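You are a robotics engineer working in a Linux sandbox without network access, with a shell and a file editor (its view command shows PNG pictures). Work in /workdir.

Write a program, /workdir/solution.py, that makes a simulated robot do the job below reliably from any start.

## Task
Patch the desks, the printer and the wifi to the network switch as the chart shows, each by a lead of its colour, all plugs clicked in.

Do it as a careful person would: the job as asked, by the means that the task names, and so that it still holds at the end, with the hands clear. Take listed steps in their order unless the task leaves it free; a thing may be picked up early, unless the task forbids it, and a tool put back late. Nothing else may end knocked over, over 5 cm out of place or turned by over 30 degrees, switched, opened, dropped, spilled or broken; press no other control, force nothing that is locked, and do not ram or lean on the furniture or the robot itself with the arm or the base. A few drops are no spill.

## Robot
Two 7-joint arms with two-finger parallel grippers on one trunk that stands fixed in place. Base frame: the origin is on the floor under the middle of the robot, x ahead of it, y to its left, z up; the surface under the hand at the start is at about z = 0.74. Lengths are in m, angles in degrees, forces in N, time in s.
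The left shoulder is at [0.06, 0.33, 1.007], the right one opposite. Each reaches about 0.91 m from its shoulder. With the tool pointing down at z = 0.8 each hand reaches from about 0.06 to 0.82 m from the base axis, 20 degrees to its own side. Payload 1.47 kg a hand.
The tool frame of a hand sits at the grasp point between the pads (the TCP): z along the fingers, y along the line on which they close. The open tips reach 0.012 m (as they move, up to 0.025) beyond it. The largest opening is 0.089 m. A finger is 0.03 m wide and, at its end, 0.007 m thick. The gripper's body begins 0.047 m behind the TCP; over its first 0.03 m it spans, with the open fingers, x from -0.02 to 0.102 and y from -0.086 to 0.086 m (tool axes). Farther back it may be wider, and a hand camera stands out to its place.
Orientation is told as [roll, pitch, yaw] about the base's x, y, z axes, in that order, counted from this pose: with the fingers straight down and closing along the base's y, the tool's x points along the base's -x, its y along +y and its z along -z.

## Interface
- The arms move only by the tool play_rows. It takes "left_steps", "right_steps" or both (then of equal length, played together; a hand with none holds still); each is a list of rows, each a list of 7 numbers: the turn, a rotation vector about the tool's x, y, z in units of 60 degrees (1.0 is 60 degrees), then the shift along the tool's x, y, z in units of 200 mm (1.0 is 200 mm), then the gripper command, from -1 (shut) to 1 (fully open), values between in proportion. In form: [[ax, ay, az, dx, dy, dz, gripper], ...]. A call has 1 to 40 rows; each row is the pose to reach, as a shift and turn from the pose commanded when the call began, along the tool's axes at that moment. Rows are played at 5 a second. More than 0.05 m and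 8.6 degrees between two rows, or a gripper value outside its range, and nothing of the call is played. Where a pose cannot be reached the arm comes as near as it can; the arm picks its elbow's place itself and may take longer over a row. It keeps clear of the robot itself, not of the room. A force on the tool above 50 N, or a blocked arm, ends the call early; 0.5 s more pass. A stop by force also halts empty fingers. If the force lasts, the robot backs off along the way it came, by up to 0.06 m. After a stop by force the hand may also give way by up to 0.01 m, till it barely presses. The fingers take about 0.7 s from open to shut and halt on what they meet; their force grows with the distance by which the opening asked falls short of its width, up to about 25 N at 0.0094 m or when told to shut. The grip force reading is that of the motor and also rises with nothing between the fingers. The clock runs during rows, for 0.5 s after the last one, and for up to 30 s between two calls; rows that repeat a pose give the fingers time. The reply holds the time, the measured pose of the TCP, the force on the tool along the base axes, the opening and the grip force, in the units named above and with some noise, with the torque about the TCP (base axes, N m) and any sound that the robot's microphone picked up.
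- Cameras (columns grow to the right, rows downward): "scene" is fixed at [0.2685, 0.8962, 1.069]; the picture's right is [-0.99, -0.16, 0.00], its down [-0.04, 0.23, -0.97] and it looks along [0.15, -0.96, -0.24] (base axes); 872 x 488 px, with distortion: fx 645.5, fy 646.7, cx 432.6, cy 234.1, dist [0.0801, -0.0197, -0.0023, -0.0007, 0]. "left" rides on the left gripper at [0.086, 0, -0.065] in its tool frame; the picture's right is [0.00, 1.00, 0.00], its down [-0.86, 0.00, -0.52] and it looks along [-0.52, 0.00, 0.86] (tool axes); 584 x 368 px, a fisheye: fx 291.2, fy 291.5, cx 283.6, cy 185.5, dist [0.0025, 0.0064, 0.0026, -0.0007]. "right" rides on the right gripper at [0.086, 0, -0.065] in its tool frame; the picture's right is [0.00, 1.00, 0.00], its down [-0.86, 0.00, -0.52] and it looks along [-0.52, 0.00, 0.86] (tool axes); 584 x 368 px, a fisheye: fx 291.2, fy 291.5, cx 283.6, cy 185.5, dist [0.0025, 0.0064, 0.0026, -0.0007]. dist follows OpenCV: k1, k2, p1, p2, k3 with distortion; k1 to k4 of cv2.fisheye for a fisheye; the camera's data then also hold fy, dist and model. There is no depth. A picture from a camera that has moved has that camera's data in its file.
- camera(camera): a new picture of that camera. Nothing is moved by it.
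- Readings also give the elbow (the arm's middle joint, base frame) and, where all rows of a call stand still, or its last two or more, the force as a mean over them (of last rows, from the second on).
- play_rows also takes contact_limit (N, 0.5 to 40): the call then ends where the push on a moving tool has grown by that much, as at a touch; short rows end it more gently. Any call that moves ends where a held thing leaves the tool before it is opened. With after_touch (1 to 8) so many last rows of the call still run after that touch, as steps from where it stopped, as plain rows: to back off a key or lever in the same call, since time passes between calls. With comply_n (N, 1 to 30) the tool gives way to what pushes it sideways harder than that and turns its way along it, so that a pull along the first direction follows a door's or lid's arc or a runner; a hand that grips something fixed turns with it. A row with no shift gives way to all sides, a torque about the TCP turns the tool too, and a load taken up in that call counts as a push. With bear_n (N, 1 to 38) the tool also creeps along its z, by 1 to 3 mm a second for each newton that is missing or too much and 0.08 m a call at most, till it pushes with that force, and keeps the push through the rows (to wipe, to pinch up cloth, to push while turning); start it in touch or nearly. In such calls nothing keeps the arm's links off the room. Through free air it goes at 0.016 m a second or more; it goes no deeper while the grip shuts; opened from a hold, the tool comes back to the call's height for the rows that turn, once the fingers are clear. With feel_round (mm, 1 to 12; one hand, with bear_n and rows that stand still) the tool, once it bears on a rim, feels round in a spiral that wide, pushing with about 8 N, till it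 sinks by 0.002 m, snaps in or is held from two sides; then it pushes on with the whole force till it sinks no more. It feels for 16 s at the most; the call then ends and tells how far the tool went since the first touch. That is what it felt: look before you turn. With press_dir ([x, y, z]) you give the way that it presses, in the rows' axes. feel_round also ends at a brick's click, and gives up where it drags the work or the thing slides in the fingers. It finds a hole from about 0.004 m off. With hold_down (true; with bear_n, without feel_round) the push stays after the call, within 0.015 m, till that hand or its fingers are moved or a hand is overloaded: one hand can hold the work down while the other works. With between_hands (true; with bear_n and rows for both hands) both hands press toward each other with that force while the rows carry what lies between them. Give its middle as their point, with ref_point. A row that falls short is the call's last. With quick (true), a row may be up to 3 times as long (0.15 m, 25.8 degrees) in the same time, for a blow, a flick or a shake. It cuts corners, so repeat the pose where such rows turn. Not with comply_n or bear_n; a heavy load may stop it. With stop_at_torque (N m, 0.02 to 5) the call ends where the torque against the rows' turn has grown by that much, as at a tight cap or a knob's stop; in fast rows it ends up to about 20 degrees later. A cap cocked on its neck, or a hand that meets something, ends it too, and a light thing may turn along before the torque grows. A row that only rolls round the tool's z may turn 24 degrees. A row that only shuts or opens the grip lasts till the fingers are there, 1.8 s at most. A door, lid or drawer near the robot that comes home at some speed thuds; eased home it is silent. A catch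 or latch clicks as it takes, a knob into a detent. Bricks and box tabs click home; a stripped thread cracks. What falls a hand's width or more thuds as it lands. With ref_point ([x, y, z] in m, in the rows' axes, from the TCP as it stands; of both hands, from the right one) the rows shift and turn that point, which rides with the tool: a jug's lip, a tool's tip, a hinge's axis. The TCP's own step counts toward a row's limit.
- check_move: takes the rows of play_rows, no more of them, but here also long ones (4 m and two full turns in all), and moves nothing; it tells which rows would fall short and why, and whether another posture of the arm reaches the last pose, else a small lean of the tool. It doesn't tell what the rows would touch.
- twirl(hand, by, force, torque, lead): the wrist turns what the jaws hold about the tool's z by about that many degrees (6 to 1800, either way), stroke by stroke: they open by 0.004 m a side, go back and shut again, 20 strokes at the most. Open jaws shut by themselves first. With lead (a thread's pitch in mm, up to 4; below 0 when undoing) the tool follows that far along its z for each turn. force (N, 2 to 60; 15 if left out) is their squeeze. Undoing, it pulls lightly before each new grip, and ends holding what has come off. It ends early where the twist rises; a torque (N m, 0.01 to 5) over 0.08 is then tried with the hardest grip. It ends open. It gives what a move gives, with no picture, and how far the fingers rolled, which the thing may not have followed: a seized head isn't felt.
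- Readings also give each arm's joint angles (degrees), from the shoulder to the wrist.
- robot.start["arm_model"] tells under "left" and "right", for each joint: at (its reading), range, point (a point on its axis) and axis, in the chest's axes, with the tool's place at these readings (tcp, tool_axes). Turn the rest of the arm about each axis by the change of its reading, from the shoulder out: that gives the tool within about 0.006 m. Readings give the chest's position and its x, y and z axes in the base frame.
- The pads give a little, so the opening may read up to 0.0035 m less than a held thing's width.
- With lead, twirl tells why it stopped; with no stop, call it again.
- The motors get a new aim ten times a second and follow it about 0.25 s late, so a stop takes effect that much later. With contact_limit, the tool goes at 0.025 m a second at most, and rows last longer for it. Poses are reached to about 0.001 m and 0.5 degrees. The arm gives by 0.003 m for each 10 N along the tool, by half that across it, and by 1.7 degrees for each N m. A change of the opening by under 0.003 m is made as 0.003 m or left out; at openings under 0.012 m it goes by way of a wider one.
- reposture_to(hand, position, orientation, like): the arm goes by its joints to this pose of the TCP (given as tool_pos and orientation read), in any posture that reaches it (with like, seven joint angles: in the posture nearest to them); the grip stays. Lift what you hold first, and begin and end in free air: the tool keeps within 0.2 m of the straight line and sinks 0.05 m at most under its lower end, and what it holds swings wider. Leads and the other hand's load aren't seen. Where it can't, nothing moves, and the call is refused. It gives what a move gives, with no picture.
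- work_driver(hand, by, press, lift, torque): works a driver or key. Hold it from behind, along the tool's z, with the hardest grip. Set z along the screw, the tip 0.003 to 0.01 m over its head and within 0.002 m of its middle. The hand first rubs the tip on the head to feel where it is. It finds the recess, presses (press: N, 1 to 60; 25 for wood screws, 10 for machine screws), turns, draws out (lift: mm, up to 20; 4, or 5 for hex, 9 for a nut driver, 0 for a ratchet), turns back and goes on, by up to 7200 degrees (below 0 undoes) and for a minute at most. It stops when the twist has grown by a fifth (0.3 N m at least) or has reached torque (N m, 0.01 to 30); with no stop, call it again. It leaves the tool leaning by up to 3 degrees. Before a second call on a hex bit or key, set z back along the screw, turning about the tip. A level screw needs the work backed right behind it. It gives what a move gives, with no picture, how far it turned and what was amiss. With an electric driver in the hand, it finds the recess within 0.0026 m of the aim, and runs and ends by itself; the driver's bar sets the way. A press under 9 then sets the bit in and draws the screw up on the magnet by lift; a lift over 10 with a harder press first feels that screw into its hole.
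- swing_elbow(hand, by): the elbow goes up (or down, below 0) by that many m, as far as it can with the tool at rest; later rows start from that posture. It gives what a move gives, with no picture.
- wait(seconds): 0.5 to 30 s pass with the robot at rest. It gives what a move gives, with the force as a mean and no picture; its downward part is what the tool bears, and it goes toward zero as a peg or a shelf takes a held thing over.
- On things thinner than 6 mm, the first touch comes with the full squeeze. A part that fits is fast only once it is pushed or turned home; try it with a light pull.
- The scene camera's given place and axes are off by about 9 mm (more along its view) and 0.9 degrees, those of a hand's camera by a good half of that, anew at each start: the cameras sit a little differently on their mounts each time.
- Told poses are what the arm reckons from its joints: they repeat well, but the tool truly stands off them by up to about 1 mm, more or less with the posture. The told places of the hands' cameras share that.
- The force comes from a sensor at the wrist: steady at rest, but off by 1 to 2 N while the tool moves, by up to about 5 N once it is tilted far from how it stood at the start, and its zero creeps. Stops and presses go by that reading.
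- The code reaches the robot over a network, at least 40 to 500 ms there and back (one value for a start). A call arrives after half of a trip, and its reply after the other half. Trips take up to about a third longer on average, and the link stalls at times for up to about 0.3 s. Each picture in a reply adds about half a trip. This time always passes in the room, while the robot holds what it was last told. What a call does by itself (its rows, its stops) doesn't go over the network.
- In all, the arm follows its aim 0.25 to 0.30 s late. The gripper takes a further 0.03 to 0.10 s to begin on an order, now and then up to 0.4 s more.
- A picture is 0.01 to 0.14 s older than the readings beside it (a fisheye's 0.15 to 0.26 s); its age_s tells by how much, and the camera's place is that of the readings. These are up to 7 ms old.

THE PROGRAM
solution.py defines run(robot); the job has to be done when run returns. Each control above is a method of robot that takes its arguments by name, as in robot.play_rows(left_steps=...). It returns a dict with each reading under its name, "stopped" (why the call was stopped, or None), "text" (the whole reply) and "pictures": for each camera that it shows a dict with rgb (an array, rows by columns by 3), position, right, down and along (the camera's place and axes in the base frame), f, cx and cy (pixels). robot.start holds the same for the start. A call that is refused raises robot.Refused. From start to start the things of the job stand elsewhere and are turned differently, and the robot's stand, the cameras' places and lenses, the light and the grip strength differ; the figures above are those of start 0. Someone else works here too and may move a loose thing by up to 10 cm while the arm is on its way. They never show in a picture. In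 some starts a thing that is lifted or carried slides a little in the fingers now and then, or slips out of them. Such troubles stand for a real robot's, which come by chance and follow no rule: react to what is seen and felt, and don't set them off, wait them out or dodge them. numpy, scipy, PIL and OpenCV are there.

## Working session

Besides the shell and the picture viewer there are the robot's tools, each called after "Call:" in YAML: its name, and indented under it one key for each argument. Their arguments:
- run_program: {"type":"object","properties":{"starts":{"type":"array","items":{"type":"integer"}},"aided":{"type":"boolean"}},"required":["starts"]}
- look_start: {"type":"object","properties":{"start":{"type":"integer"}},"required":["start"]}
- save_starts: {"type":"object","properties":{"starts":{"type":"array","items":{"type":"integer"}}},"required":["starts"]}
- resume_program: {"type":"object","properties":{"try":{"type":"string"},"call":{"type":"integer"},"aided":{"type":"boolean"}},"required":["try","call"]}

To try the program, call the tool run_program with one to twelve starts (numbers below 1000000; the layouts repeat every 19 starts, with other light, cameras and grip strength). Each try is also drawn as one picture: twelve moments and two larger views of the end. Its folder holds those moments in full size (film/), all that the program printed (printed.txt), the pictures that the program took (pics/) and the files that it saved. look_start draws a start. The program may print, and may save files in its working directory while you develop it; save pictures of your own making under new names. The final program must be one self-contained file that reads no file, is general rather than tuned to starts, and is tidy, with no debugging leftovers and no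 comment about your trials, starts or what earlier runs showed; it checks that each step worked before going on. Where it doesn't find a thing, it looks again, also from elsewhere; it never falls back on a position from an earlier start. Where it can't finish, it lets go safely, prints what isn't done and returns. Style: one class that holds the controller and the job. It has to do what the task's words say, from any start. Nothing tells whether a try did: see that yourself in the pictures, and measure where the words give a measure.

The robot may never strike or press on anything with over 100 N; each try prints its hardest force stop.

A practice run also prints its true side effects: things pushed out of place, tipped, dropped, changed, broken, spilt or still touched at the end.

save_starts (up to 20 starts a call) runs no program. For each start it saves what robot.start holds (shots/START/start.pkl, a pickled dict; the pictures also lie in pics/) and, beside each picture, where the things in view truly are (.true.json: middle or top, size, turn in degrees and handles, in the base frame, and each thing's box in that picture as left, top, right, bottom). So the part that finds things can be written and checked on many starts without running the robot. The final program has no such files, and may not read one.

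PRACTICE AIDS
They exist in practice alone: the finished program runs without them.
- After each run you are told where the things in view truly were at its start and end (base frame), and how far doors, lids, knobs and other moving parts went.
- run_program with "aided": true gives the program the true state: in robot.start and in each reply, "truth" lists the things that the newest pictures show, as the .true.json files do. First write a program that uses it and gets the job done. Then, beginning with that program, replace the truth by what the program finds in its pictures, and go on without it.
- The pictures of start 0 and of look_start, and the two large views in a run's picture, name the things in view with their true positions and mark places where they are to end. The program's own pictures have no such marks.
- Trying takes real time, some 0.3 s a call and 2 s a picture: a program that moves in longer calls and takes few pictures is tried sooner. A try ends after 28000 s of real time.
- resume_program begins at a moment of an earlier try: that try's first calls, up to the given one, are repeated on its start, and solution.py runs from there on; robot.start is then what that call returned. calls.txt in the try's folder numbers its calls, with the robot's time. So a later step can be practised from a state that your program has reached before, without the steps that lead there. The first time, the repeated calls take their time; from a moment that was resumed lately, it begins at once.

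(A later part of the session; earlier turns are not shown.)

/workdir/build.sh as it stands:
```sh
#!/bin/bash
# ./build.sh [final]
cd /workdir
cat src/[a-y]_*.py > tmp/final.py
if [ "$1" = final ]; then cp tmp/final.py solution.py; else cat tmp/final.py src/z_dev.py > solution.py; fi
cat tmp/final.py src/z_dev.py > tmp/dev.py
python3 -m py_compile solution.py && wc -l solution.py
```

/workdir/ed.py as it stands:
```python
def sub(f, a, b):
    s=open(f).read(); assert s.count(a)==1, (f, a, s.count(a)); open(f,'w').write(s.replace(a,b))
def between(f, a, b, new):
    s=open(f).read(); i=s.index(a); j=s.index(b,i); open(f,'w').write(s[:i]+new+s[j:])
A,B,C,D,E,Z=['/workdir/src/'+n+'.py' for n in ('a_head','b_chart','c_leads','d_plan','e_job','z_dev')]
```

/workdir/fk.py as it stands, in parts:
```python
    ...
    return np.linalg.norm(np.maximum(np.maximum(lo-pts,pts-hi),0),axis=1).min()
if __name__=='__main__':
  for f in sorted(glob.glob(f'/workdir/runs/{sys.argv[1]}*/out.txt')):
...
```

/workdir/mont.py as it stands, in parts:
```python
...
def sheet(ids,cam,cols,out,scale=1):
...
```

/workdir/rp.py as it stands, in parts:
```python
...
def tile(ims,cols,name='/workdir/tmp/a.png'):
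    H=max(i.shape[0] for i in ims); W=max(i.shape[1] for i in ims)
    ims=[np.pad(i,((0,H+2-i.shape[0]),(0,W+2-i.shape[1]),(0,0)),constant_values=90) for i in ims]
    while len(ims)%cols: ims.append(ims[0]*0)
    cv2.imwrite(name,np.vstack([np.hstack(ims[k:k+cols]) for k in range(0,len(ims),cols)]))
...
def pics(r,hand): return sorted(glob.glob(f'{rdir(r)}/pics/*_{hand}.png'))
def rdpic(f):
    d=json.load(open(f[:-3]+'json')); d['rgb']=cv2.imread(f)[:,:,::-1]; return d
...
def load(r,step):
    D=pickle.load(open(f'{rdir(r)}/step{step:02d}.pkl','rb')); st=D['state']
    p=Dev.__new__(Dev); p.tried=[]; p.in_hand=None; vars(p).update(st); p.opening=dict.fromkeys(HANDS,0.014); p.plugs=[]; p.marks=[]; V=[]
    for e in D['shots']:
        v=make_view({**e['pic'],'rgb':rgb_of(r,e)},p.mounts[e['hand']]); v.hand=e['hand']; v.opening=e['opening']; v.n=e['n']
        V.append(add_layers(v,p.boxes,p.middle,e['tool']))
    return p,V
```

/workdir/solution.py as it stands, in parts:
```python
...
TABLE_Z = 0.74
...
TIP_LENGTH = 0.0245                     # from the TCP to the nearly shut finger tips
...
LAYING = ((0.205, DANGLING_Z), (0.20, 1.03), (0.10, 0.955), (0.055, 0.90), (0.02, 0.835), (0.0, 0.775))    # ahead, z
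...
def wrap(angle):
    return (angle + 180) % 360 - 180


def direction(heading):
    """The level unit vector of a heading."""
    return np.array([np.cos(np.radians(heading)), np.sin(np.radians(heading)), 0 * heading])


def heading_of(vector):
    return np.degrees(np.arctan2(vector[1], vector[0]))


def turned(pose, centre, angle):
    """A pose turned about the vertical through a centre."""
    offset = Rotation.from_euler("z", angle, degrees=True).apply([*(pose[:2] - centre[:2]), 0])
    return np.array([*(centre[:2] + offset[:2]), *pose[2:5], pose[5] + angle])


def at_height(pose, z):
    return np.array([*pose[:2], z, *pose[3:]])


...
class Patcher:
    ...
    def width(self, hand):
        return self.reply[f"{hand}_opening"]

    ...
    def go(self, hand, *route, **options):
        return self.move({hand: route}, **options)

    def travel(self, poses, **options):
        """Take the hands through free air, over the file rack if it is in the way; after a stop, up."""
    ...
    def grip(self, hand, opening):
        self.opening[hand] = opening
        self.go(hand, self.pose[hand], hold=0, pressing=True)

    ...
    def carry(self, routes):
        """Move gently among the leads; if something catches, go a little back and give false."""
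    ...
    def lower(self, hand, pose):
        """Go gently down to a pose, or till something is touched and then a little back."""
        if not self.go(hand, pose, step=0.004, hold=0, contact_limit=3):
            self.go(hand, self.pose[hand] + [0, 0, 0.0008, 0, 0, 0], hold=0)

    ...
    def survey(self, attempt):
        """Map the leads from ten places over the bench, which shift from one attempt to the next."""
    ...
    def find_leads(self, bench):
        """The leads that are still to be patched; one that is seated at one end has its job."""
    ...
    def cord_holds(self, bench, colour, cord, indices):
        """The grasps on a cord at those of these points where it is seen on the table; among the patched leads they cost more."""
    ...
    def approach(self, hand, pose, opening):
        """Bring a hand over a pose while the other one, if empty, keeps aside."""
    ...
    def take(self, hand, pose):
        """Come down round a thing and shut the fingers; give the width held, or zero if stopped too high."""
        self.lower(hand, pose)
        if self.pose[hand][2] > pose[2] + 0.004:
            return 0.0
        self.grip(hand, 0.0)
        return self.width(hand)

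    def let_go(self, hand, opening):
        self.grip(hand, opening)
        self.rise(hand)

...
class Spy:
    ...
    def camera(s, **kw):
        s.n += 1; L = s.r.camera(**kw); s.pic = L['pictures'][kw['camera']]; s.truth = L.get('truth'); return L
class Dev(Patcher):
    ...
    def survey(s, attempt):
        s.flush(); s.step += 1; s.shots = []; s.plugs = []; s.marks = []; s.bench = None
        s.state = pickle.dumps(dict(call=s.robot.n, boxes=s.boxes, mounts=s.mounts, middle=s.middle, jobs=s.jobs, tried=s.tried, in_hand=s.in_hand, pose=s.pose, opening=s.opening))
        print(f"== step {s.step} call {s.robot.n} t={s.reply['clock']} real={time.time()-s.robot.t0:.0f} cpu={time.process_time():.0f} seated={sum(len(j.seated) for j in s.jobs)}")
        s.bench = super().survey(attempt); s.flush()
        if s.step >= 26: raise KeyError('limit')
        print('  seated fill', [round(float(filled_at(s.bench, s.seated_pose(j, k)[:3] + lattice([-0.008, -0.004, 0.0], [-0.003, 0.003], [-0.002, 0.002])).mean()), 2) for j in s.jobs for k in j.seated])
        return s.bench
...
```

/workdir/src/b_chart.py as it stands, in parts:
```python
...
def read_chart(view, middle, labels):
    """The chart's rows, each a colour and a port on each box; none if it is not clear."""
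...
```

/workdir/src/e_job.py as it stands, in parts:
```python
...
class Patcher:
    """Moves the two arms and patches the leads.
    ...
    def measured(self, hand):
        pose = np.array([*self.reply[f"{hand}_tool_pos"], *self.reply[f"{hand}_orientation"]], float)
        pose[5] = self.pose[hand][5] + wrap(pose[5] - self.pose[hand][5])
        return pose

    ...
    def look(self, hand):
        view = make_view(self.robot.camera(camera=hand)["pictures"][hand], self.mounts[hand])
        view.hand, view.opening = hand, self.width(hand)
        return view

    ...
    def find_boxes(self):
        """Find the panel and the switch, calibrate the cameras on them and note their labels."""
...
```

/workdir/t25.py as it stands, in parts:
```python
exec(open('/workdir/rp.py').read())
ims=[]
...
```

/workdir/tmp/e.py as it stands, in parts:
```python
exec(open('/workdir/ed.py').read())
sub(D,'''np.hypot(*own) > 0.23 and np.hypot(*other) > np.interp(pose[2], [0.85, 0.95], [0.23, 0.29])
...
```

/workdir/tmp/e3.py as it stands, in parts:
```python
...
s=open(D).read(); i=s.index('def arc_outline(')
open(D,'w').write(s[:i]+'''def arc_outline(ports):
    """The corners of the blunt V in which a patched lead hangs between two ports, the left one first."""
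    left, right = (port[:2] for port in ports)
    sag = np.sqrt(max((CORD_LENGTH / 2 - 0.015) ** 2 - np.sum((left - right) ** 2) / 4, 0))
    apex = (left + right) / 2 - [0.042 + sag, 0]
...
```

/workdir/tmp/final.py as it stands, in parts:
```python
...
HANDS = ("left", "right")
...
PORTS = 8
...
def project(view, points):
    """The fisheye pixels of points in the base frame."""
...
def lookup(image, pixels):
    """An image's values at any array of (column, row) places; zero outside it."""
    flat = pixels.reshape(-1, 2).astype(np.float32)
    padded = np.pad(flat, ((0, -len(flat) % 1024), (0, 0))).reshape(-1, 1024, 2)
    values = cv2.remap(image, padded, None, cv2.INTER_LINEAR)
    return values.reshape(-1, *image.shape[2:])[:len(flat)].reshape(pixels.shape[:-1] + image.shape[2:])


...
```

```bash
cd /workdir
cat > tmp/exp5.py <<'E'

VARIANTS = [(205,50,0,0),(205,100,0,0),(170,50,0,0),(170,100,0,0),(140,50,0,0),(140,100,0,0),(205,50,12,0),(170,50,12,0),(170,0,20,0),(170,70,0,25),(170,70,0,-25),(205,0,0,0),(170,100,0,0),(170,70,12,0)]
class Exp(Dev):
    def tr(s, tag, hand, end, side):
        T = {}
        for cam in ('right',):
            L = s.robot.r.camera(camera=cam); t = L.get('truth') or []
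            t = t['things'] if isinstance(t, dict) else t
        P = [x for x in t if x['name'].startswith('blue') and x['centre'][1] > s.ymin]
        out = []
        for x in P:
            d = (np.array(x['centre']) - [*end[:2], 0.74]) * 1000 * [1, side, 1]
            if 'plug' in x['name']: out.append((-d[1], f"| {d[0]:.0f},{d[1]:.0f} z{d[2]:.1f} t{x.get('tilt')} h{side*((x.get('turn', x.get('yaw', 0))+180)%180-90):.0f}"))
            else: out.append((999, f"| leadz {d[2]:.1f}"))
        print('TR', tag, *[o[1] for o in sorted(out)])
        if not hasattr(s, 'shown'): s.shown = 1; print(P)
    def patch(s):
        bench = s.survey(0); leads = s.find_leads(bench); hand = 'left'
        lead = max((l for l in leads if l.colour == 0), key=lambda l: l.bend[1])
        s.ymin = s.middle[1] + 0.25
        want = 7 if round(s.middle[1] * 1000) % 3 else 11
        holds = [h for h in s.cord_holds(bench, 0, lead.cord, range(15, len(lead.cord) - 15)) if h.hand == hand]
        hold = min(holds, key=lambda h: h.cost + 0.3 * abs(abs(h.index - len(lead.cord) / 2) - want))
        chord = heading_of(np.mean([p.pose[:2] for p in lead.plugs.values()], axis=0) - lead.bend)
        side = np.sign((hold.pose[:2] - lead.bend) @ direction(chord + 90)[:2])
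        end0 = turned(hold.pose, lead.bend, -chord); end0[:2] = s.middle[0] - 0.27, s.middle[1] + 0.44
        if end0[0] < 0.31: end0[0] = 0.31
        print('HOLD k', hold.index - len(lead.cord) / 2, 'side', side, 'yaw', end0[5], 'gap', np.linalg.norm(np.subtract(*[p.pose[:2] for p in lead.plugs.values()])))
        if not (s.approach(hand, hold.pose, 0.014) and 0.002 < s.take(hand, hold.pose) < 0.007): return
        s.travel({'right': np.array([end0[0] + 0.1, s.middle[1] + 0.02, 1.0, 30, 0, 0])})
        flip = -1 if abs(wrap(end0[5])) > 90 else 1
        for A_, S_, dl, ro in VARIANTS:
            s.go(hand, at_height(s.pose[hand], 1.07), step=0.02, hold=0)
            route = []
            for k, (ahead, z) in enumerate(LAYING):
                route.append(at_height(end0, z) + [ahead * A_ / 205, -side * S_ / 1000 * (k < 2), 0, -side * flip * ro * (k < 4), 0, side * dl * (k > 1)])
            s.go(hand, route[0], step=0.012, hold=4)
            ok = s.carry({hand: route[1:]})
            s.lower(hand, at_height(route[-1], TABLE_Z + TIP_LENGTH + 0.0005)); zz = s.pose[hand][2]
            s.grip(hand, 0.014); s.go(hand, s.pose[hand], hold=2)
            s.tr(f'A{A_} S{S_} d{dl} r{ro} {"" if ok else "SNAG"} z{(zz-0.7645)*1000:.0f}', hand, end0, side)
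            s.grip(hand, 0.0)
            if not 0.002 < s.width(hand) < 0.007: print('TR lost', s.width(hand)); break
        s.let_go(hand, 0.03)
Dev = Exp
E
./build.sh; cat tmp/exp5.py >> solution.py; python3 - <<'E'
import json; print(json.dumps(json.load(open('/workdir/shots/5/pics/000_scene.true.json')))[:900])
E
```

```text
1635 solution.py
{"time_s": 0.0, "things": [{"name": "blue patch lead", "centre": [0.444, 0.12, 0.744], "corners": [[0.353, 0.124, 0.748], [0.356, 0.094, 0.749], [0.547, 0.121, 0.746], [0.545, 0.16, 0.746]], "top_z": 0.749, "box": [398, 299, 535, 316]}, {"name": "blue plug", "centre": [0.566, 0.164, 0.746], "size": [0.014, 0.012, 0.047], "yaw": -79.0, "tilt": 90, "foot_top_z": [0.74, 0.752], "box": [366, 306, 399, 316]}, {"name": "blue plug", "centre": [0.568, 0.125, 0.746], "size": [0.014, 0.012, 0.047], "yaw": -78.0, "tilt": 90, "foot_top_z": [0.74, 0.752], "box": [372, 297, 404, 307]}, {"name": "blue patch lead", "centre": [0.447, -0.102, 0.743], "corners": [[0.355, -0.086, 0.742], [0.357, -0.116, 0.742], [0.551, -0.119, 0.746], [0.55, -0.079, 0.746]], "top_z": 0.746, "box": [428, 256, 538, 272]}, {"name": "blue plug", "centre": [0.572, -0.078, 0.746], "size": [0.014, 0.012, 0.047], "yaw": -88.0, "til
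```

```bash
cd /workdir && python3 - <<'E'
exec(open('/workdir/ed.py').read())
f='/workdir/tmp/exp5.py'
sub(f,"z{d[2]:.1f} t{x.get('tilt')}","top{(x['foot_top_z'][1]-0.74)*1000:.0f}")
sub(f,'''f"| leadz {d[2]:.1f}"''','''f"| leadtop {(x['top_z']-0.74)*1000:.0f}"''')
sub(f,"        if not hasattr(s, 'shown'): s.shown = 1; print(P)\n","")
E
./build.sh; cat tmp/exp5.py >> solution.py; python3 -m py_compile solution.py
```

```text
1635 solution.py
```

Call:
run_program:
  starts: [5,17,11,13,8,14]
  aided: true

```text
start 5: the program ran to its end; ended at 108 s after 64 calls; force stops 0; side effects: net blue lead3 a on the floor; net blue lead3 b on the floor; picture: runs/024_start5/film.png
truly, at the start (base frame, m): blue patch lead middle [0.444, 0.12, 0.744]; blue plug middle [0.566, 0.164, 0.746], turned -79.0 degrees; blue plug middle [0.568, 0.125, 0.746], turned -78.0 degrees; blue patch lead middle [0.447, -0.102, 0.743]; blue plug middle [0.572, -0.078, 0.746], turned -88.0 degrees; blue plug middle [0.573, -0.118, 0.746], turned -88.0 degrees; blue patch lead middle [0.394, 0.454, 0.743]; blue plug middle [0.507, 0.397, 0.746], turned -125.0 degrees; blue plug middle [0.484, 0.364, 0.746], turned -126.0 degrees; green patch lead middle [0.458, -0.006, 0.743]; green plug middle [0.584, 0.007, 0.746], turned -94.0 degrees; green plug middle [0.582, -0.033, 0.746], turned -94.0 degrees; green patch lead middle [0.442, 0.235, 0.743]; green plug middle [0.569, 0.242, 0.746], turned -96.0 degrees; green plug middle [0.565, 0.202, 0.746], turned -96.0 degrees; green patch lead middle [0.503, -0.204, 0.743]
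truly, at the end (base frame, m): blue patch lead middle [0.444, 0.12, 0.744]; blue plug middle [0.566, 0.164, 0.746], turned -79.0 degrees; blue plug middle [0.568, 0.125, 0.746], turned -78.0 degrees; blue patch lead middle [0.447, -0.102, 0.743]; blue plug middle [0.572, -0.078, 0.746], turned -88.0 degrees; blue plug middle [0.573, -0.118, 0.746], turned -88.0 degrees; blue patch lead middle [0.588, 0.645, 0.023]; blue plug middle [0.618, 0.517, 0.006], turned -178.0 degrees; blue plug middle [0.526, 0.53, 0.007], turned 163.0 degrees; green patch lead middle [0.458, -0.006, 0.743]; green plug middle [0.584, 0.007, 0.746], turned -94.0 degrees; green plug middle [0.582, -0.033, 0.746], turned -94.0 degrees; green patch lead middle [0.442, 0.235, 0.743]; green plug middle [0.569, 0.242, 0.746], turned -96.0 degrees; green plug middle [0.565, 0.202, 0.746], turned -96.0 degrees; green patch lead middle [0.503, -0.204, 0.743]
END steps=0 seated=0 t=107.5 real=174 cpu=11

start 17: the program ran to its end; ended at 58 s after 36 calls; force stops 0; side effects: none; picture: runs/024_start17/film.png
truly, at the start (base frame, m): blue patch lead middle [0.427, 0.137, 0.743]; blue plug middle [0.554, 0.145, 0.746], turned -95.0 degrees; blue plug middle [0.55, 0.105, 0.746], turned -95.0 degrees; blue patch lead middle [0.46, -0.111, 0.744]; blue plug middle [0.587, -0.093, 0.746], turned -89.0 degrees; blue plug middle [0.584, -0.132, 0.746], turned -92.0 degrees; blue patch lead middle [0.416, 0.455, 0.743]; blue plug middle [0.532, 0.404, 0.746], turned -123.0 degrees; blue plug middle [0.51, 0.37, 0.746], turned -123.0 degrees; green patch lead middle [0.494, -0.006, 0.743]; green plug middle [0.621, -0.003, 0.746], turned -98.0 degrees; green plug middle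 [0.616, -0.043, 0.746], turned -98.0 degrees; green patch lead middle [0.501, 0.178, 0.743]; green plug middle [0.62, 0.193, 0.746], turned -78.0 degrees; green plug middle [0.628, 0.154, 0.746], turned -79.0 degrees; green patch lead middle [0.461, -0.166, 0.744]
truly, at the end (base frame, m): blue patch lead middle [0.427, 0.137, 0.743]; blue plug middle [0.554, 0.145, 0.746], turned -95.0 degrees; blue plug middle [0.55, 0.105, 0.746], turned -95.0 degrees; blue patch lead middle [0.46, -0.111, 0.744]; blue plug middle [0.587, -0.093, 0.746], turned -89.0 degrees; blue plug middle [0.584, -0.132, 0.746], turned -92.0 degrees; blue patch lead middle [0.416, 0.455, 0.743]; blue plug middle [0.532, 0.404, 0.746], turned -123.0 degrees; blue plug middle [0.51, 0.37, 0.746], turned -123.0 degrees; green patch lead middle [0.494, -0.006, 0.743]; green plug middle [0.621, -0.003, 0.746], turned -98.0 degrees; green plug middle [0.616, -0.043, 0.746], turned -98.0 degrees; green patch lead middle [0.501, 0.178, 0.743]; green plug middle [0.62, 0.193, 0.746], turned -78.0 degrees; green plug middle [0.628, 0.154, 0.746], turned -79.0 degrees; green patch lead middle [0.461, -0.166, 0.744]
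END steps=-1 seated=0 t=58.0 real=53 cpu=3

start 11: the program ran to its end; ended at 119 s after 69 calls; force stops 0; side effects: net blue lead3 a on the floor; net blue lead3 b on the floor; picture: runs/024_start11/film.png
truly, at the start (base frame, m): blue patch lead middle [0.292, 0.146, 0.743]; blue plug middle [0.414, 0.113, 0.746], turned -114.0 degrees; blue plug middle [0.397, 0.076, 0.746], turned -114.0 degrees; blue patch lead middle [0.427, -0.24, 0.745]; blue plug middle [0.552, -0.242, 0.746], turned -101.0 degrees; blue plug middle [0.544, -0.281, 0.746], turned -101.0 degrees; blue patch lead middle [0.458, 0.434, 0.743]; blue plug middle [0.578, 0.395, 0.746], turned -117.0 degrees; blue plug middle [0.561, 0.36, 0.746], turned -117.0 degrees; green patch lead middle [0.303, -0.081, 0.743]; green plug middle [0.43, -0.062, 0.746], turned -88.0 degrees; green plug middle [0.428, -0.102, 0.746], turned -92.0 degrees; green patch lead middle [0.316, 0.211, 0.743]; green plug middle [0.443, 0.198, 0.746], turned -105.0 degrees; green plug middle [0.432, 0.159, 0.746], turned -105.0 degrees; green patch lead middle [0.356, -0.175, 0.743]
truly, at the end (base frame, m): blue patch lead middle [0.292, 0.146, 0.743]; blue plug middle [0.414, 0.113, 0.746], turned -114.0 degrees; blue plug middle [0.397, 0.076, 0.746], turned -114.0 degrees; blue patch lead middle [0.427, -0.24, 0.745]; blue plug middle [0.552, -0.242, 0.746], turned -101.0 degrees; blue plug middle [0.544, -0.281, 0.746], turned -101.0 degrees; blue patch lead middle [0.463, 0.488, 0.004]; blue plug middle [0.339, 0.509, 0.006], turned -110.0 degrees; green patch lead middle [0.303, -0.081, 0.743]; green plug middle [0.43, -0.062, 0.746], turned -88.0 degrees; green plug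 middle [0.428, -0.102, 0.746], turned -92.0 degrees; green patch lead middle [0.316, 0.211, 0.743]; green plug middle [0.443, 0.198, 0.746], turned -105.0 degrees; green plug middle [0.432, 0.159, 0.746], turned -105.0 degrees; green patch lead middle [0.356, -0.175, 0.743]; green plug middle [0.472, -0.228, 0.746], turned -124.0 degrees
END steps=0 seated=0 t=118.5 real=176 cpu=12

start 13: the program ran to its end; ended at 105 s after 62 calls; force stops 0; side effects: net blue lead3 a on the floor; net blue lead3 b on the floor; picture: runs/024_start13/film.png
truly, at the start (base frame, m): blue patch lead middle [0.367, 0.151, 0.748]; blue plug middle [0.48, 0.096, 0.747], turned -126.0 degrees; blue plug middle [0.447, 0.047, 0.748], turned -136.0 degrees; blue patch lead middle [0.472, -0.178, 0.743]; blue plug middle [0.594, -0.143, 0.746], turned -83.0 degrees; blue plug middle [0.599, -0.182, 0.746], turned -83.0 degrees; blue patch lead middle [0.529, 0.339, 0.743]; blue plug middle [0.653, 0.365, 0.746], turned -87.0 degrees; blue plug middle [0.655, 0.325, 0.746], turned -87.0 degrees; green patch lead middle [0.429, -0.068, 0.743]; green plug middle [0.554, -0.05, 0.746], turned -91.0 degrees; green plug middle [0.554, -0.09, 0.746], turned -91.0 degrees; green patch lead middle [0.432, 0.139, 0.746]; green plug middle [0.55, 0.123, 0.747], turned -107.0 degrees; green plug middle [0.56, 0.143, 0.746], turned -84.0 degrees; green patch lead middle [0.43, -0.26, 0.743]
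truly, at the end (base frame, m): blue patch lead middle [0.367, 0.151, 0.748]; blue plug middle [0.48, 0.096, 0.747], turned -126.0 degrees; blue plug middle [0.447, 0.047, 0.748], turned -136.0 degrees; blue patch lead middle [0.472, -0.178, 0.743]; blue plug middle [0.594, -0.143, 0.746], turned -83.0 degrees; blue plug middle [0.599, -0.182, 0.746], turned -83.0 degrees; blue patch lead middle [0.56, 0.504, 0.003]; blue plug middle [0.691, 0.509, 0.006], turned -82.0 degrees; green patch lead middle [0.429, -0.068, 0.743]; green plug middle [0.554, -0.05, 0.746], turned -91.0 degrees; green plug middle [0.554, -0.09, 0.746], turned -91.0 degrees; green patch lead middle [0.432, 0.139, 0.746]; green plug middle [0.55, 0.123, 0.747], turned -107.0 degrees; green plug middle [0.56, 0.143, 0.746], turned -84.0 degrees; green patch lead middle [0.43, -0.26, 0.743]; green plug middle [0.555, -0.237, 0.746], turned -89.0 degrees
END steps=0 seated=0 t=105.0 real=169 cpu=11

start 8: the program ran to its end; ended at 152 s after 79 calls; force stops 0; side effects: none; picture: runs/024_start8/film.png
truly, at the start (base frame, m): blue patch lead middle [0.291, 0.147, 0.743]; blue plug middle [0.415, 0.181, 0.746], turned -83.0 degrees; blue plug middle [0.416, 0.126, 0.746], turned -90.0 degrees; blue patch lead middle [0.449, -0.272, 0.743]; blue plug middle [0.553, -0.199, 0.746], turned -64.0 degrees; blue plug middle [0.57, -0.235, 0.746], turned -64.0 degrees; blue patch lead middle [0.377, 0.349, 0.743]; blue plug middle [0.486, 0.414, 0.746], turned -68.0 degrees; blue plug middle [0.501, 0.377, 0.746], turned -68.0 degrees; green patch lead middle [0.311, 0.017, 0.747]; green plug middle [0.435, -0.017, 0.747], turned -114.0 degrees; green plug middle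 [0.414, -0.056, 0.747], turned -116.0 degrees; green patch lead middle [0.365, 0.128, 0.744]; green plug middle [0.488, 0.161, 0.746], turned -81.0 degrees; green plug middle [0.491, 0.122, 0.746], turned -85.0 degrees; green patch lead middle [0.307, -0.151, 0.743]
truly, at the end (base frame, m): blue patch lead middle [0.291, 0.147, 0.743]; blue plug middle [0.415, 0.181, 0.746], turned -83.0 degrees; blue plug middle [0.416, 0.126, 0.746], turned -90.0 degrees; blue patch lead middle [0.449, -0.272, 0.743]; blue plug middle [0.553, -0.199, 0.746], turned -64.0 degrees; blue plug middle [0.57, -0.235, 0.746], turned -64.0 degrees; blue patch lead middle [0.346, 0.518, 0.687]; blue plug middle [0.335, 0.519, 0.506], turned -26.0 degrees; blue plug middle [0.504, 0.488, 0.747], turned -123.0 degrees; green patch lead middle [0.311, 0.017, 0.747]; green plug middle [0.435, -0.017, 0.747], turned -114.0 degrees; green plug middle [0.414, -0.056, 0.747], turned -116.0 degrees; green patch lead middle [0.365, 0.128, 0.744]; green plug middle [0.488, 0.161, 0.746], turned -81.0 degrees; green plug middle [0.491, 0.122, 0.746], turned -85.0 degrees; green patch lead middle [0.307, -0.151, 0.743]
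END steps=0 seated=0 t=151.9 real=256 cpu=11

start 14: the program ran to its end; ended at 124 s after 67 calls; force stops 0; side effects: net blue lead3 a on the floor; net blue lead3 b on the floor; picture: runs/024_start14/film.png
truly, at the start (base frame, m): blue patch lead middle [0.348, 0.092, 0.743]; blue plug middle [0.473, 0.116, 0.746], turned -88.0 degrees; blue plug middle [0.474, 0.076, 0.746], turned -88.0 degrees; blue patch lead middle [0.346, -0.171, 0.743]; blue plug middle [0.469, -0.141, 0.746], turned -85.0 degrees; blue plug middle [0.473, -0.181, 0.746], turned -85.0 degrees; blue patch lead middle [0.332, 0.354, 0.743]; blue plug middle [0.458, 0.355, 0.746], turned -98.0 degrees; blue plug middle [0.453, 0.315, 0.746], turned -98.0 degrees; green patch lead middle [0.316, -0.105, 0.743]; green plug middle [0.429, -0.048, 0.746], turned -72.0 degrees; green plug middle [0.442, -0.086, 0.746], turned -72.0 degrees; green patch lead middle [0.328, 0.184, 0.743]; green plug middle [0.455, 0.194, 0.746], turned -95.0 degrees; green plug middle [0.451, 0.154, 0.746], turned -95.0 degrees; green patch lead middle [0.443, -0.283, 0.743]
truly, at the end (base frame, m): blue patch lead middle [0.348, 0.092, 0.743]; blue plug middle [0.473, 0.116, 0.746], turned -88.0 degrees; blue plug middle [0.474, 0.076, 0.746], turned -88.0 degrees; blue patch lead middle [0.346, -0.171, 0.743]; blue plug middle [0.469, -0.141, 0.746], turned -85.0 degrees; blue plug middle [0.473, -0.181, 0.746], turned -85.0 degrees; blue patch lead middle [0.408, 0.516, 0.004]; blue plug middle [0.522, 0.476, 0.006], turned -114.0 degrees; blue plug middle [0.533, 0.525, 0.007], turned -81.0 degrees; green patch lead middle [0.316, -0.105, 0.743]; green plug middle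 [0.429, -0.048, 0.746], turned -72.0 degrees; green plug middle [0.442, -0.086, 0.746], turned -72.0 degrees; green patch lead middle [0.328, 0.184, 0.743]; green plug middle [0.455, 0.194, 0.746], turned -95.0 degrees; green plug middle [0.451, 0.154, 0.746], turned -95.0 degrees; green patch lead middle [0.443, -0.283, 0.743]
END steps=0 seated=0 t=124.0 real=189 cpu=12
```

```bash
cd /workdir; for s in 5 17 11 13 8 14; do echo "== $s"; grep "^TR\|^HOLD\|Error" runs/024_start$s/out.txt | cut -c1-150; done
```

```text
== 5
HOLD k 7.0 side 1.0 yaw 187.0165589993641 gap 0.04026735762601312
TR A205 S50 d0 r0  z2 | 148,-10 top-726 h73 | 240,-23 top-727 h-88 | leadtop -696
TR lost 0.0
== 17
== 11
HOLD k 11.0 side 1.0 yaw 171.62748795419176 gap 0.039977240521565864
TR A205 S50 d0 r0  z1 | 35,41 top-726 h-12 | 29,18 top-727 h-20 | leadtop -734
TR lost 0.0
== 13
HOLD k 11.0 side 1.0 yaw 176.46792626274768 gap 0.040368834779443676
TR A205 S50 d0 r0  z1 | 296,47 top-728 h2 | 313,18 top-728 h8 | leadtop -734
TR lost 0.0
== 8
HOLD k -7.0 side 1.0 yaw 9.046197533477443 gap 0.04007583134775912
TR A205 S50 d0 r0  z1 | 196,19 top12 h10 | 192,-29 top12 h2 | leadtop 6
TR A205 S100 d0 r0  z1 | -6,-32 top-207 h39 | 190,-51 top18 h-3 | leadtop 9
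TR lost 0.0
== 14
HOLD k 10.0 side 1.0 yaw 176.61572467570716 gap 0.039958226712520195
TR A205 S50 d0 r0  z1 | 223,35 top-726 h9 | 212,-14 top-728 h-24 | leadtop -732
TR lost 0.0
```

```bash
cd /workdir && grep -v "#[0-9]" runs/024_start17/out.txt | cut -c1-200 | head; grep "#" runs/024_start17/out.txt | tail -n 18 | cut -c1-210; ls runs/024_start17/pics | tr '\n' ' '; cat src/b_chart.py
```

```text
  < find_boxes True
  < find_jobs False
Not done: the chart could not be read.
END steps=-1 seated=0 t=58.0 real=53 cpu=3
      #13 t=18.1 r n=6 cl=None p=[0.7119, -0.0304, 0.8945] o=[-0.1, -4.7, -0.1] F=[0.0, -0.3, 0.1] w=0.0139 J=[27, 56, -4, 45, 1, 74, -155] ez=1.13
      #16 t=24.1 r n=14 cl=None p=[0.3608, -0.4206, 1.0589] o=[0.2, 0.0, -60.0] F=[0.0, -0.1, 0.1] w=0.0139 J=[11, -35, -20, 131, -12, 82, -124] ez=1.27
      #17 t=27.0 l n=9 cl=None p=[0.5985, 0.1007, 1.0902] o=[-0.2, -54.0, 0.0] F=[-0.5, 0.6, 0.0] w=0.0137 J=[-10, -8, 34, 124, -54, 20, -110] ez=1.30
      #19 t=29.2 r n=2 cl=None p=[0.3603, -0.4199, 1.06] o=[0.2, 0.0, -60.0] F=[0.0, -0.2, -0.1] w=0.0139 J=[11, -35, -20, 131, -12, 83, -124] ez=1.27
      #20 t=30.8 l n=3 cl=None p=[0.5999, 0.1307, 1.0801] o=[0.3, -57.9, -0.2] F=[-0.3, 0.5, -0.3] w=0.0137 J=[-14, -9, 33, 127, -68, 14, -98] ez=1.30
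      #22 t=33.0 r n=2 cl=None p=[0.36, -0.4204, 1.0598] o=[-0.3, 0.1, -60.0] F=[-0.1, -0.1, 0.1] w=0.0139 J=[11, -35, -20, 131, -12, 83, -124] ez=1.28
      #23 t=34.8 l n=4 cl=None p=[0.5985, 0.07, 1.1101] o=[-0.1, -50.0, 0.1] F=[-0.2, 0.5, 0.1] w=0.0137 J=[-5, -4, 34, 116, -44, 29, -118] ez=1.30
      #25 t=38.8 l n=11 cl=None p=[0.3605, 0.4206, 1.0591] o=[-0.3, 0.1, 59.9] F=[-0.1, 0.0, 0.1] w=0.0137 J=[-14, -32, -2, 131, -1, 81, -136] ez=1.28
      #26 t=42.7 r n=15 cl=None p=[0.5977, 0.1013, 1.089] o=[-0.3, -54.0, 0.3] F=[-0.7, -0.5, 0.7] w=0.0139 J=[33, 18, 17, 92, -64, 48, -96] ez=1.27
      #28 t=44.9 l n=2 cl=None p=[0.3605, 0.4199, 1.0601] o=[0.2, -0.3, 59.8] F=[-0.2, -0.2, 0.0] w=0.0137 J=[-14, -32, -2, 131, -1, 81, -135] ez=1.28
      #29 t=46.5 r n=3 cl=None p=[0.5996, 0.07, 1.0804] o=[-0.2, -58.1, 0.2] F=[-0.9, -0.6, 0.6] w=0.0139 J=[32, 14, 15, 101, -72, 42, -89] ez=1.28
      #31 t=48.6 l n=2 cl=None p=[0.3594, 0.4195, 1.0604] o=[-0.2, 0.1, 60.3] F=[-0.3, -0.3, -0.2] w=0.0137 J=[-14, -33, -2, 131, -1, 81, -135] ez=1.28
      #32 t=50.4 r n=4 cl=None p=[0.5988, 0.1306, 1.1102] o=[-0.1, -50.0, 0.3] F=[-0.7, -0.4, 0.7] w=0.0139 J=[35, 24, 19, 80, -57, 55, -104] ez=1.26
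      #34 t=52.5 l n=1 cl=None p=[0.3597, 0.4196, 1.0601] o=[-0.2, 0.1, 60.3] F=[-0.1, -0.2, -0.1] w=0.0137 J=[-14, -33, -2, 131, -1, 81, -135] ez=1.28
      #34 t=52.5 r n=1 cl=None p=[0.5988, 0.1302, 1.1103] o=[-0.1, -50.0, 0.3] F=[-0.6, -0.5, 0.8] w=0.0139 J=[35, 24, 19, 80, -57, 54, -104] ez=1.25
      #35 t=56.4 l n=15 cl=None p=[0.3598, 0.4196, 1.0601] o=[0.2, -0.2, 59.8] F=[-0.3, -0.1, 0.0] w=0.0137 J=[-14, -33, -2, 131, -1, 81, -135] ez=1.28
      #35 t=56.4 r n=15 cl=None p=[0.3579, -0.419, 1.0581] o=[0.1, 0.3, -60.2] F=[0.2, 0.3, 0.1] w=0.0139 J=[8, -35, -18, 132, -10, 82, -126] ez=1.28
      #36 t=58.0 reposture right J=[-14, -33, -2, 131, -1, 81, -135] p=[0.36, -0.4193, 1.0596] None
000_left.json 000_left.png 000_right.json 000_right.png 000_scene.json 000_scene.png 002_left.json 002_left.png 003_right.json 003_right.png 006_left.json 006_left.png 007_right.json 007_right.png 009_left.json 009_left.png 010_right.json 010_right.png 013_left.json 013_left.png 014_right.json 014_right.png 017_left.json 017_left.png 018_right.json 018_right.png 022_left.json 022_left.png 026_left.json 026_left.png 030_left.json 030_left.png 034_right.json 034_right.png 037_right.json 037_right.png 041_right.json 041_right.png 

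# ---------------------------------------------------------------- colours and the chart

def colour_shares(rgb, white):
    """For each pixel, how fully it has each of the leads' colours."""
    red, green, blue = np.moveaxis(cv2.GaussianBlur(rgb, (0, 0), 0.6) / white.astype(np.float32), -1, 0)
    most, least = np.maximum(np.maximum(red, green), blue), np.minimum(np.minimum(red, green), blue)
    hue = np.degrees(np.arctan2(0.866 * (green - blue), red - 0.5 * (green + blue)))
    nearest = np.abs(wrap(hue[..., None] - np.array([218, 135, 46, 0], np.float32))).argmin(-1)
    share = (most - least) / (most + 0.25) / np.array([0.56, 0.46, 0.72, 0.64], np.float32)[nearest]
    return np.eye(len(COLOURS), dtype=np.float32)[nearest] * share[..., None]


def glyph(patch):
    """Dark print on a light ground, centred and scaled so that prints can be compared."""
    ground, ink = np.percentile(patch, 75), np.percentile(patch, 1)
    dark = np.clip((ground - patch) / max(ground - ink, 1.0), 0, 1).astype(np.float32)
    moments = cv2.moments(np.clip(dark - 0.35, 0, 1))
    mass = moments["m00"] + 1e-6
    scale = np.sqrt((moments["mu20"] + moments["mu02"]) / mass + 1e-6) / 14
    placing = np.array([[scale, 0, moments["m10"] / mass - 32 * scale], [0, scale, moments["m01"] / mass - 32 * scale]])
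    dark = cv2.warpAffine(dark, placing, (64, 64), flags=cv2.INTER_LINEAR | cv2.WARP_INVERSE_MAP)
    dark = cv2.GaussianBlur(dark, (0, 0), 1.0) - cv2.GaussianBlur(dark, (0, 0), 5.0)
    return dark.ravel() / (np.linalg.norm(dark) + 1e-6)


def port_labels(views, box, kind):
    """The label over each port of a box, as most of the views show it."""
    right, down = np.arange(-0.0137, 0.0138, 0.0003)[None], np.arange(-0.031, -0.013, 0.0003)[:, None]
    sign = 1 if kind == "panel" else -1
    labels = np.median([[glyph(sign * brightness(view, port_place(box, port, right, down))) for port in range(PORTS)]
                        for view in views], axis=0)
    return labels / np.linalg.norm(labels, axis=1, keepdims=True)


def read_chart(view, middle, labels):
    """The chart's rows, each a colour and a port on each box; none if it is not clear."""
    y, z = np.meshgrid(0.3 - 0.001 * np.arange(600), 0.5 - 0.001 * np.arange(420))
    sheet = lookup(view.rgb, project(view, middle + np.stack([0.145 + 0.13 * z, y, z], -1)))
    shades = sheet[..., :2].mean(-1)
    shares = colour_shares(sheet, np.median(sheet[shades > np.percentile(shades, 60)], axis=0))
    bars = []
    for colour in range(len(COLOURS)):
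        solid = cv2.morphologyEx(np.uint8(shares[..., colour] > 0.48), cv2.MORPH_CLOSE, np.ones((1, 121), np.uint8))
        _, _, sizes, centres = cv2.connectedComponentsWithStats(cv2.morphologyEx(solid, cv2.MORPH_OPEN, np.ones((7, 7), np.uint8)))
        bars += [(*centre, size[2], colour) for size, centre in zip(sizes[1:], centres[1:]) if size[2] > 100 and size[3] < 40]
    if len(bars) != PORTS:
        return []
    pitch = np.ptp([bar[1] for bar in bars]) / (PORTS - 1)
    ports = {}
    for kind, place, half in (("panel", -0.79, 0.26), ("switch", 0.79, 0.1)):
        prints = np.array([glyph(cv2.getRectSubPix(shades, (round(2 * half * width), round(0.88 * pitch)), (x + place * width, row)))
                           for x, row, width, _ in bars])
        likeness = prints @ labels[kind].T
        rows, ports[kind] = linear_sum_assignment(-likeness)
        if np.any(likeness[rows, ports[kind]] < np.maximum(likeness.max(1) - 0.05, 0.4)):
            return []
    return [SimpleNamespace(colour=bar[3], ports={kind: int(ports[kind][k]) for kind in ports}, seated=set())
            for k, bar in enumerate(bars)]
```

```bash
cd /workdir && cat rp.py && cat > t26.py <<'E'
exec(open('/workdir/rp.py').read())
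ims=[]
for r in sys.argv[1:]:
    p,V=load(r,0)
    X,Y=np.meshgrid(np.arange(0.2,-0.45,-0.002),np.arange(0.65,-0.6,-0.002),indexing='ij'); P=np.stack([X,Y,0*X],-1)+p.middle
    out=np.zeros(X.shape+(3,),np.float32); best=np.full(X.shape,9.)
    for v in V[:10]:
        px=project(v,P.reshape(-1,3)); c=lookup(v.rgb,px).reshape(out.shape); s=lookup(v.sight,px)[...,0].reshape(X.shape)>0.99
        d=np.where(s,np.hypot(*(P-v.centre)[...,:2].transpose(2,0,1)),9); m=d<best; out[m]=c[m]; best[m]=d[m]
    im=np.uint8(out[...,::-1]).copy()
    for y in (0.4,0.45,0.5,-0.4): cv2.line(im,(int((0.65-y)/0.002),0),(int((0.65-y)/0.002),12),(0,0,255))
    cv2.putText(im,f'{r} mid {p.middle[:2].round(3)}',(150,16),0,0.5,(0,0,255)); ims.append(im)
tile(ims,2)
E
python3 t26.py 024_5 024_11 024_8 024_14
```

```text
import subprocess; subprocess.run('cat /workdir/src/[a-z]_*.py > /workdir/tmp/dev.py',shell=True)
exec(open('/workdir/tmp/dev.py').read())
import json,glob
def tile(ims,cols,name='/workdir/tmp/a.png'):
    H=max(i.shape[0] for i in ims); W=max(i.shape[1] for i in ims)
    ims=[np.pad(i,((0,H+2-i.shape[0]),(0,W+2-i.shape[1]),(0,0)),constant_values=90) for i in ims]
    while len(ims)%cols: ims.append(ims[0]*0)
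    cv2.imwrite(name,np.vstack([np.hstack(ims[k:k+cols]) for k in range(0,len(ims),cols)]))
def rdir(r): return '/workdir/runs/'+(r if 'start' in r else r.replace('_','_start'))
def pics(r,hand): return sorted(glob.glob(f'{rdir(r)}/pics/*_{hand}.png'))
def rdpic(f):
    d=json.load(open(f[:-3]+'json')); d['rgb']=cv2.imread(f)[:,:,::-1]; return d
def rgb_of(r,e):
    if 'png' in e: return cv2.imdecode(e['png'],1)
    for f in pics(r,e['hand']):
        if np.allclose(json.load(open(f[:-3]+'json'))['position'],e['pic']['position'],atol=6e-5) and abs(json.load(open(f[:-3]+'json'))['age_s']-e['pic']['age_s'])<1e-3: return rdpic(f)['rgb']
def load(r,step):
    D=pickle.load(open(f'{rdir(r)}/step{step:02d}.pkl','rb')); st=D['state']
    p=Dev.__new__(Dev); p.tried=[]; p.in_hand=None; vars(p).update(st); p.opening=dict.fromkeys(HANDS,0.014); p.plugs=[]; p.marks=[]; V=[]
    for e in D['shots']:
        v=make_view({**e['pic'],'rgb':rgb_of(r,e)},p.mounts[e['hand']]); v.hand=e['hand']; v.opening=e['opening']; v.n=e['n']
        V.append(add_layers(v,p.boxes,p.middle,e['tool']))
    return p,V
```

View /workdir/tmp/a.png

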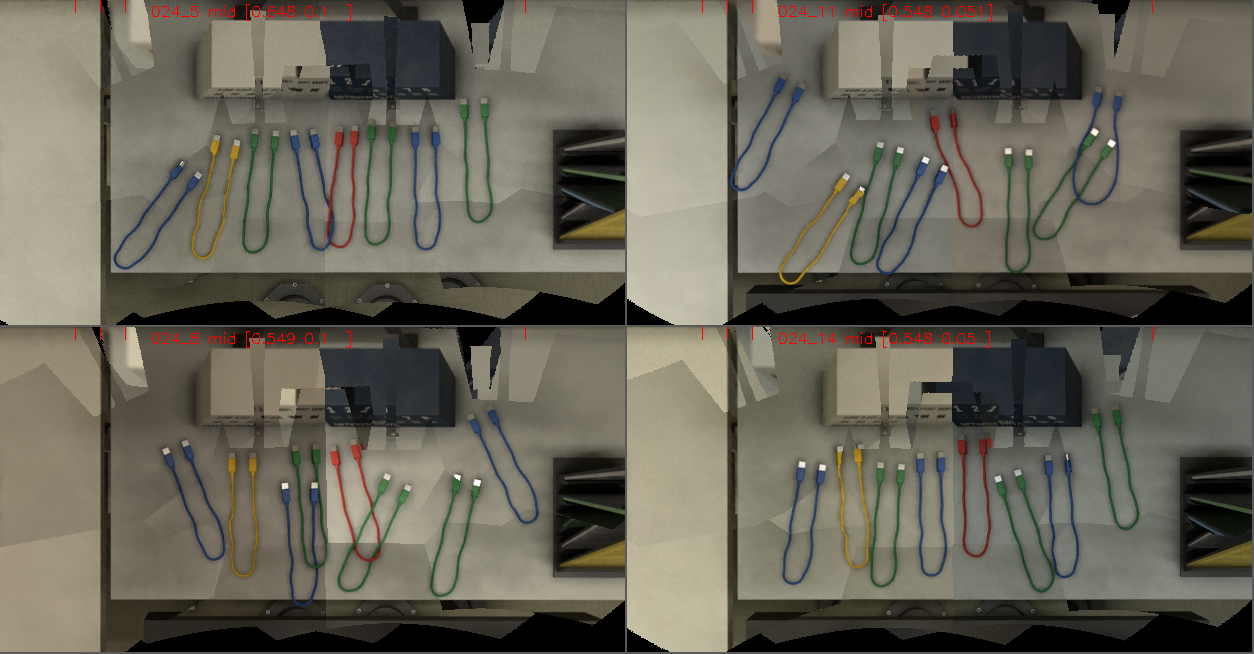

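```bash
cd /workdir && cat > t27.py <<'E'
exec(open('/workdir/rp.py').read())
# replay find_boxes + chart on a run's pictures
class Fake:
    def __init__(s,r): s.f={h:[f for f in pics(r,h) if '/000_' not in f] for h in HANDS}; s.start={f'{h}_{k}':v for h in HANDS for k,v in (('tool_pos',[0,0,0]),('orientation',[0,0,0]),('opening',0.014))}
    def camera(s,camera): s.last=s.f[camera].pop(0); return {'pictures':{camera:rdpic(s.last)}}
def boot(r):
    p=Patcher(Fake(r)); p.move=lambda *a,**k:True; assert p.find_boxes(); return p
if __name__=='__main__' and len(sys.argv)>1:
  src=open('/workdir/src/b_chart.py').read().replace("    if len(bars) != PORTS:","    ims.append(np.uint8(sheet[...,::-1])); print('bars',len(bars))\n    if len(bars) != PORTS:").replace("        if np.any(likeness","        print(kind,ports[kind],likeness[rows,ports[kind]].round(2),(likeness.max(1)-likeness[rows,ports[kind]]).round(2))\n        if np.any(likeness"); exec(src)
  ims=[]
  for r in sys.argv[1:]:
    p=boot(r)
    for h in ['left']*3+['right']*3:
        if p.robot.f[h]: print(r,h,bool(read_chart(p.look(h),p.middle,p.labels)))
  tile([cv2.resize(i,None,fx=0.7,fy=0.7) for i in ims[:6]],3)
E
python3 t27.py 024_17
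```

```text
bars 8
panel [0 1 2 3 4 5 6 7] [0.88 0.74 0.93 0.94 0.96 0.92 0.79 0.69] [0.   0.12 0.   0.   0.   0.   0.   0.  ]
024_17 left False
bars 8
panel [0 1 2 3 4 5 6 7] [0.86 0.73 0.98 0.97 0.95 0.95 0.7  0.69] [0.   0.14 0.   0.   0.   0.   0.   0.  ]
024_17 left False
bars 8
panel [0 1 2 3 4 5 6 7] [0.9  0.64 0.94 0.97 0.97 0.98 0.69 0.77] [0.   0.18 0.   0.   0.   0.   0.   0.  ]
024_17 left False
bars 8
panel [0 1 2 3 4 5 6 7] [0.6  0.73 0.96 0.96 0.93 0.91 0.7  0.6 ] [0.   0.11 0.   0.   0.   0.   0.   0.  ]
024_17 right False
bars 8
panel [0 1 2 3 4 5 6 7] [0.8  0.9  0.92 0.93 0.96 0.96 0.65 0.57] [0. 0. 0. 0. 0. 0. 0. 0.]
switch [2 0 4 1 6 3 7 5] [0.98 0.99 0.98 0.97 0.99 0.97 0.99 0.98] [0. 0. 0. 0. 0. 0. 0. 0.]
024_17 right True
bars 8
panel [0 1 2 3 4 5 6 7] [0.9  0.8  0.91 0.89 0.97 0.92 0.7  0.6 ] [0.   0.05 0.   0.   0.   0.   0.   0.  ]
024_17 right False
```

View /workdir/tmp/a.png

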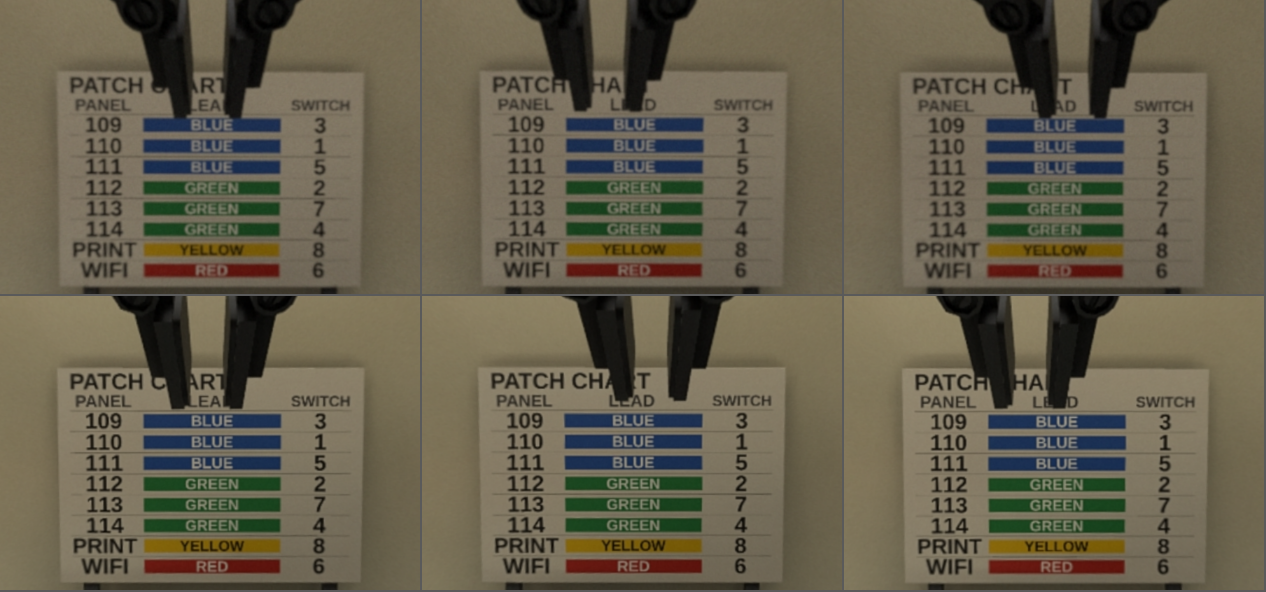

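```bash
cd /workdir && python3 - <<'E'
exec(open('/workdir/ed.py').read())
sub(B,'''        rows, ports[kind] = linear_sum_assignment(-likeness)
        if np.any(likeness[rows, ports[kind]] < np.maximum(likeness.max(1) - 0.05, 0.4)):
            return []
''','''        ports[kind] = linear_sum_assignment(-likeness)[1]
        own = likeness[:, ports[kind]].diagonal()
        losses = own[:, None] - likeness[:, ports[kind]]
        if own.min() < 0.4 or (losses + losses.T + np.eye(PORTS)).min() < 0.04:      # two rows might be swapped
            return []
''')
E
cat > t28.py <<'E'
a=__import__('sys').argv[1:]; __import__('sys').argv[1:]=[]
exec(open('/workdir/t27.py').read())
exec(open('/workdir/src/b_chart.py').read().replace("        if own.min()","        log.append(f'{own.min():.2f}/{(losses + losses.T + np.eye(PORTS)).min():.2f}')\n        if own.min()"))
for r in a:
    p=boot(r); log=[]; o=[]
    for h in ['left']*2:
        j=read_chart(p.look(h),p.middle,p.labels); o.append([x.ports['panel'] for x in j]==list(range(8)) and [x.ports['switch'] for x in j]==[2,0,4,1,6,3,7,5])
    print(r,o,*log)
E
ls -d runs/02[0234]_* runs/019_* | xargs -n1 basename | xargs -P 6 -n 5 python3 t28.py 2>&1 | cut -c1-100
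```

```text
Traceback (most recent call last):
Traceback (most recent call last):
  File "/workdir/t28.py", line 2, in <module>
    exec(open('/workdir/t27.py').read())
    ~~~~^^^^^^^^^^^^^^^^^^^^^^^^^^^^^^^^
  File "<string>", line 8, in <module>
NameError: name 'sys' is not defined. Did you forget to import 'sys'?
  File "/workdir/t28.py", line 2, in <module>
    exec(open('/workdir/t27.py').read())
    ~~~~^^^^^^^^^^^^^^^^^^^^^^^^^^^^^^^^
  File "<string>", line 8, in <module>
NameError: name 'sys' is not defined. Did you forget to import 'sys'?
Traceback (most recent call last):
  File "/workdir/t28.py", line 5, in <module>
    p=boot(r); log=[]; o=[]
  File "<string>", line 7, in boot
  File "<string>", line 962, in find_boxes
  File "<string>", line 947, in look
  File "<string>", line 5, in camera
IndexError: pop from empty list
024_start13 [True, True] 0.87/0.20 0.94/0.25 0.83/0.15 0.95/0.26
024_start14 [True, True] 0.76/0.18 0.94/0.26 0.69/0.20 0.89/0.24
024_start17 [True, True] 0.69/0.14 0.81/0.22 0.69/0.08 0.88/0.23
024_start5 [True, True] 0.80/0.19 0.90/0.29 0.87/0.17 0.96/0.30
024_start8 [True, True] 0.72/0.18 0.94/0.24 0.70/0.19 0.93/0.28
023_start31 [True, True] 0.89/0.24 0.97/0.28 0.86/0.18 0.95/0.28
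023_start32 [True, True] 0.78/0.21 0.96/0.27 0.83/0.18 0.96/0.25
023_start33 [True, True] 0.67/0.14 0.91/0.23 0.74/0.14 0.92/0.26
023_start34 [True, True] 0.74/0.14 0.90/0.28 0.68/0.22 0.90/0.28
024_start11 [True, True] 0.76/0.05 0.92/0.26 0.73/0.10 0.92/0.24
022_start3 [True, True] 0.67/0.15 0.95/0.25 0.54/0.08 0.96/0.24
022_start5 [True, True] 0.79/0.18 0.94/0.28 0.89/0.18 0.91/0.20
022_start8 [True, True] 0.77/0.16 0.96/0.30 0.78/0.16 0.95/0.29
023_start19 [True, True] 0.67/0.14 0.91/0.21 0.63/0.15 0.95/0.22
023_start29 [True, True] 0.71/0.14 0.91/0.24 0.59/0.15 0.94/0.24
```

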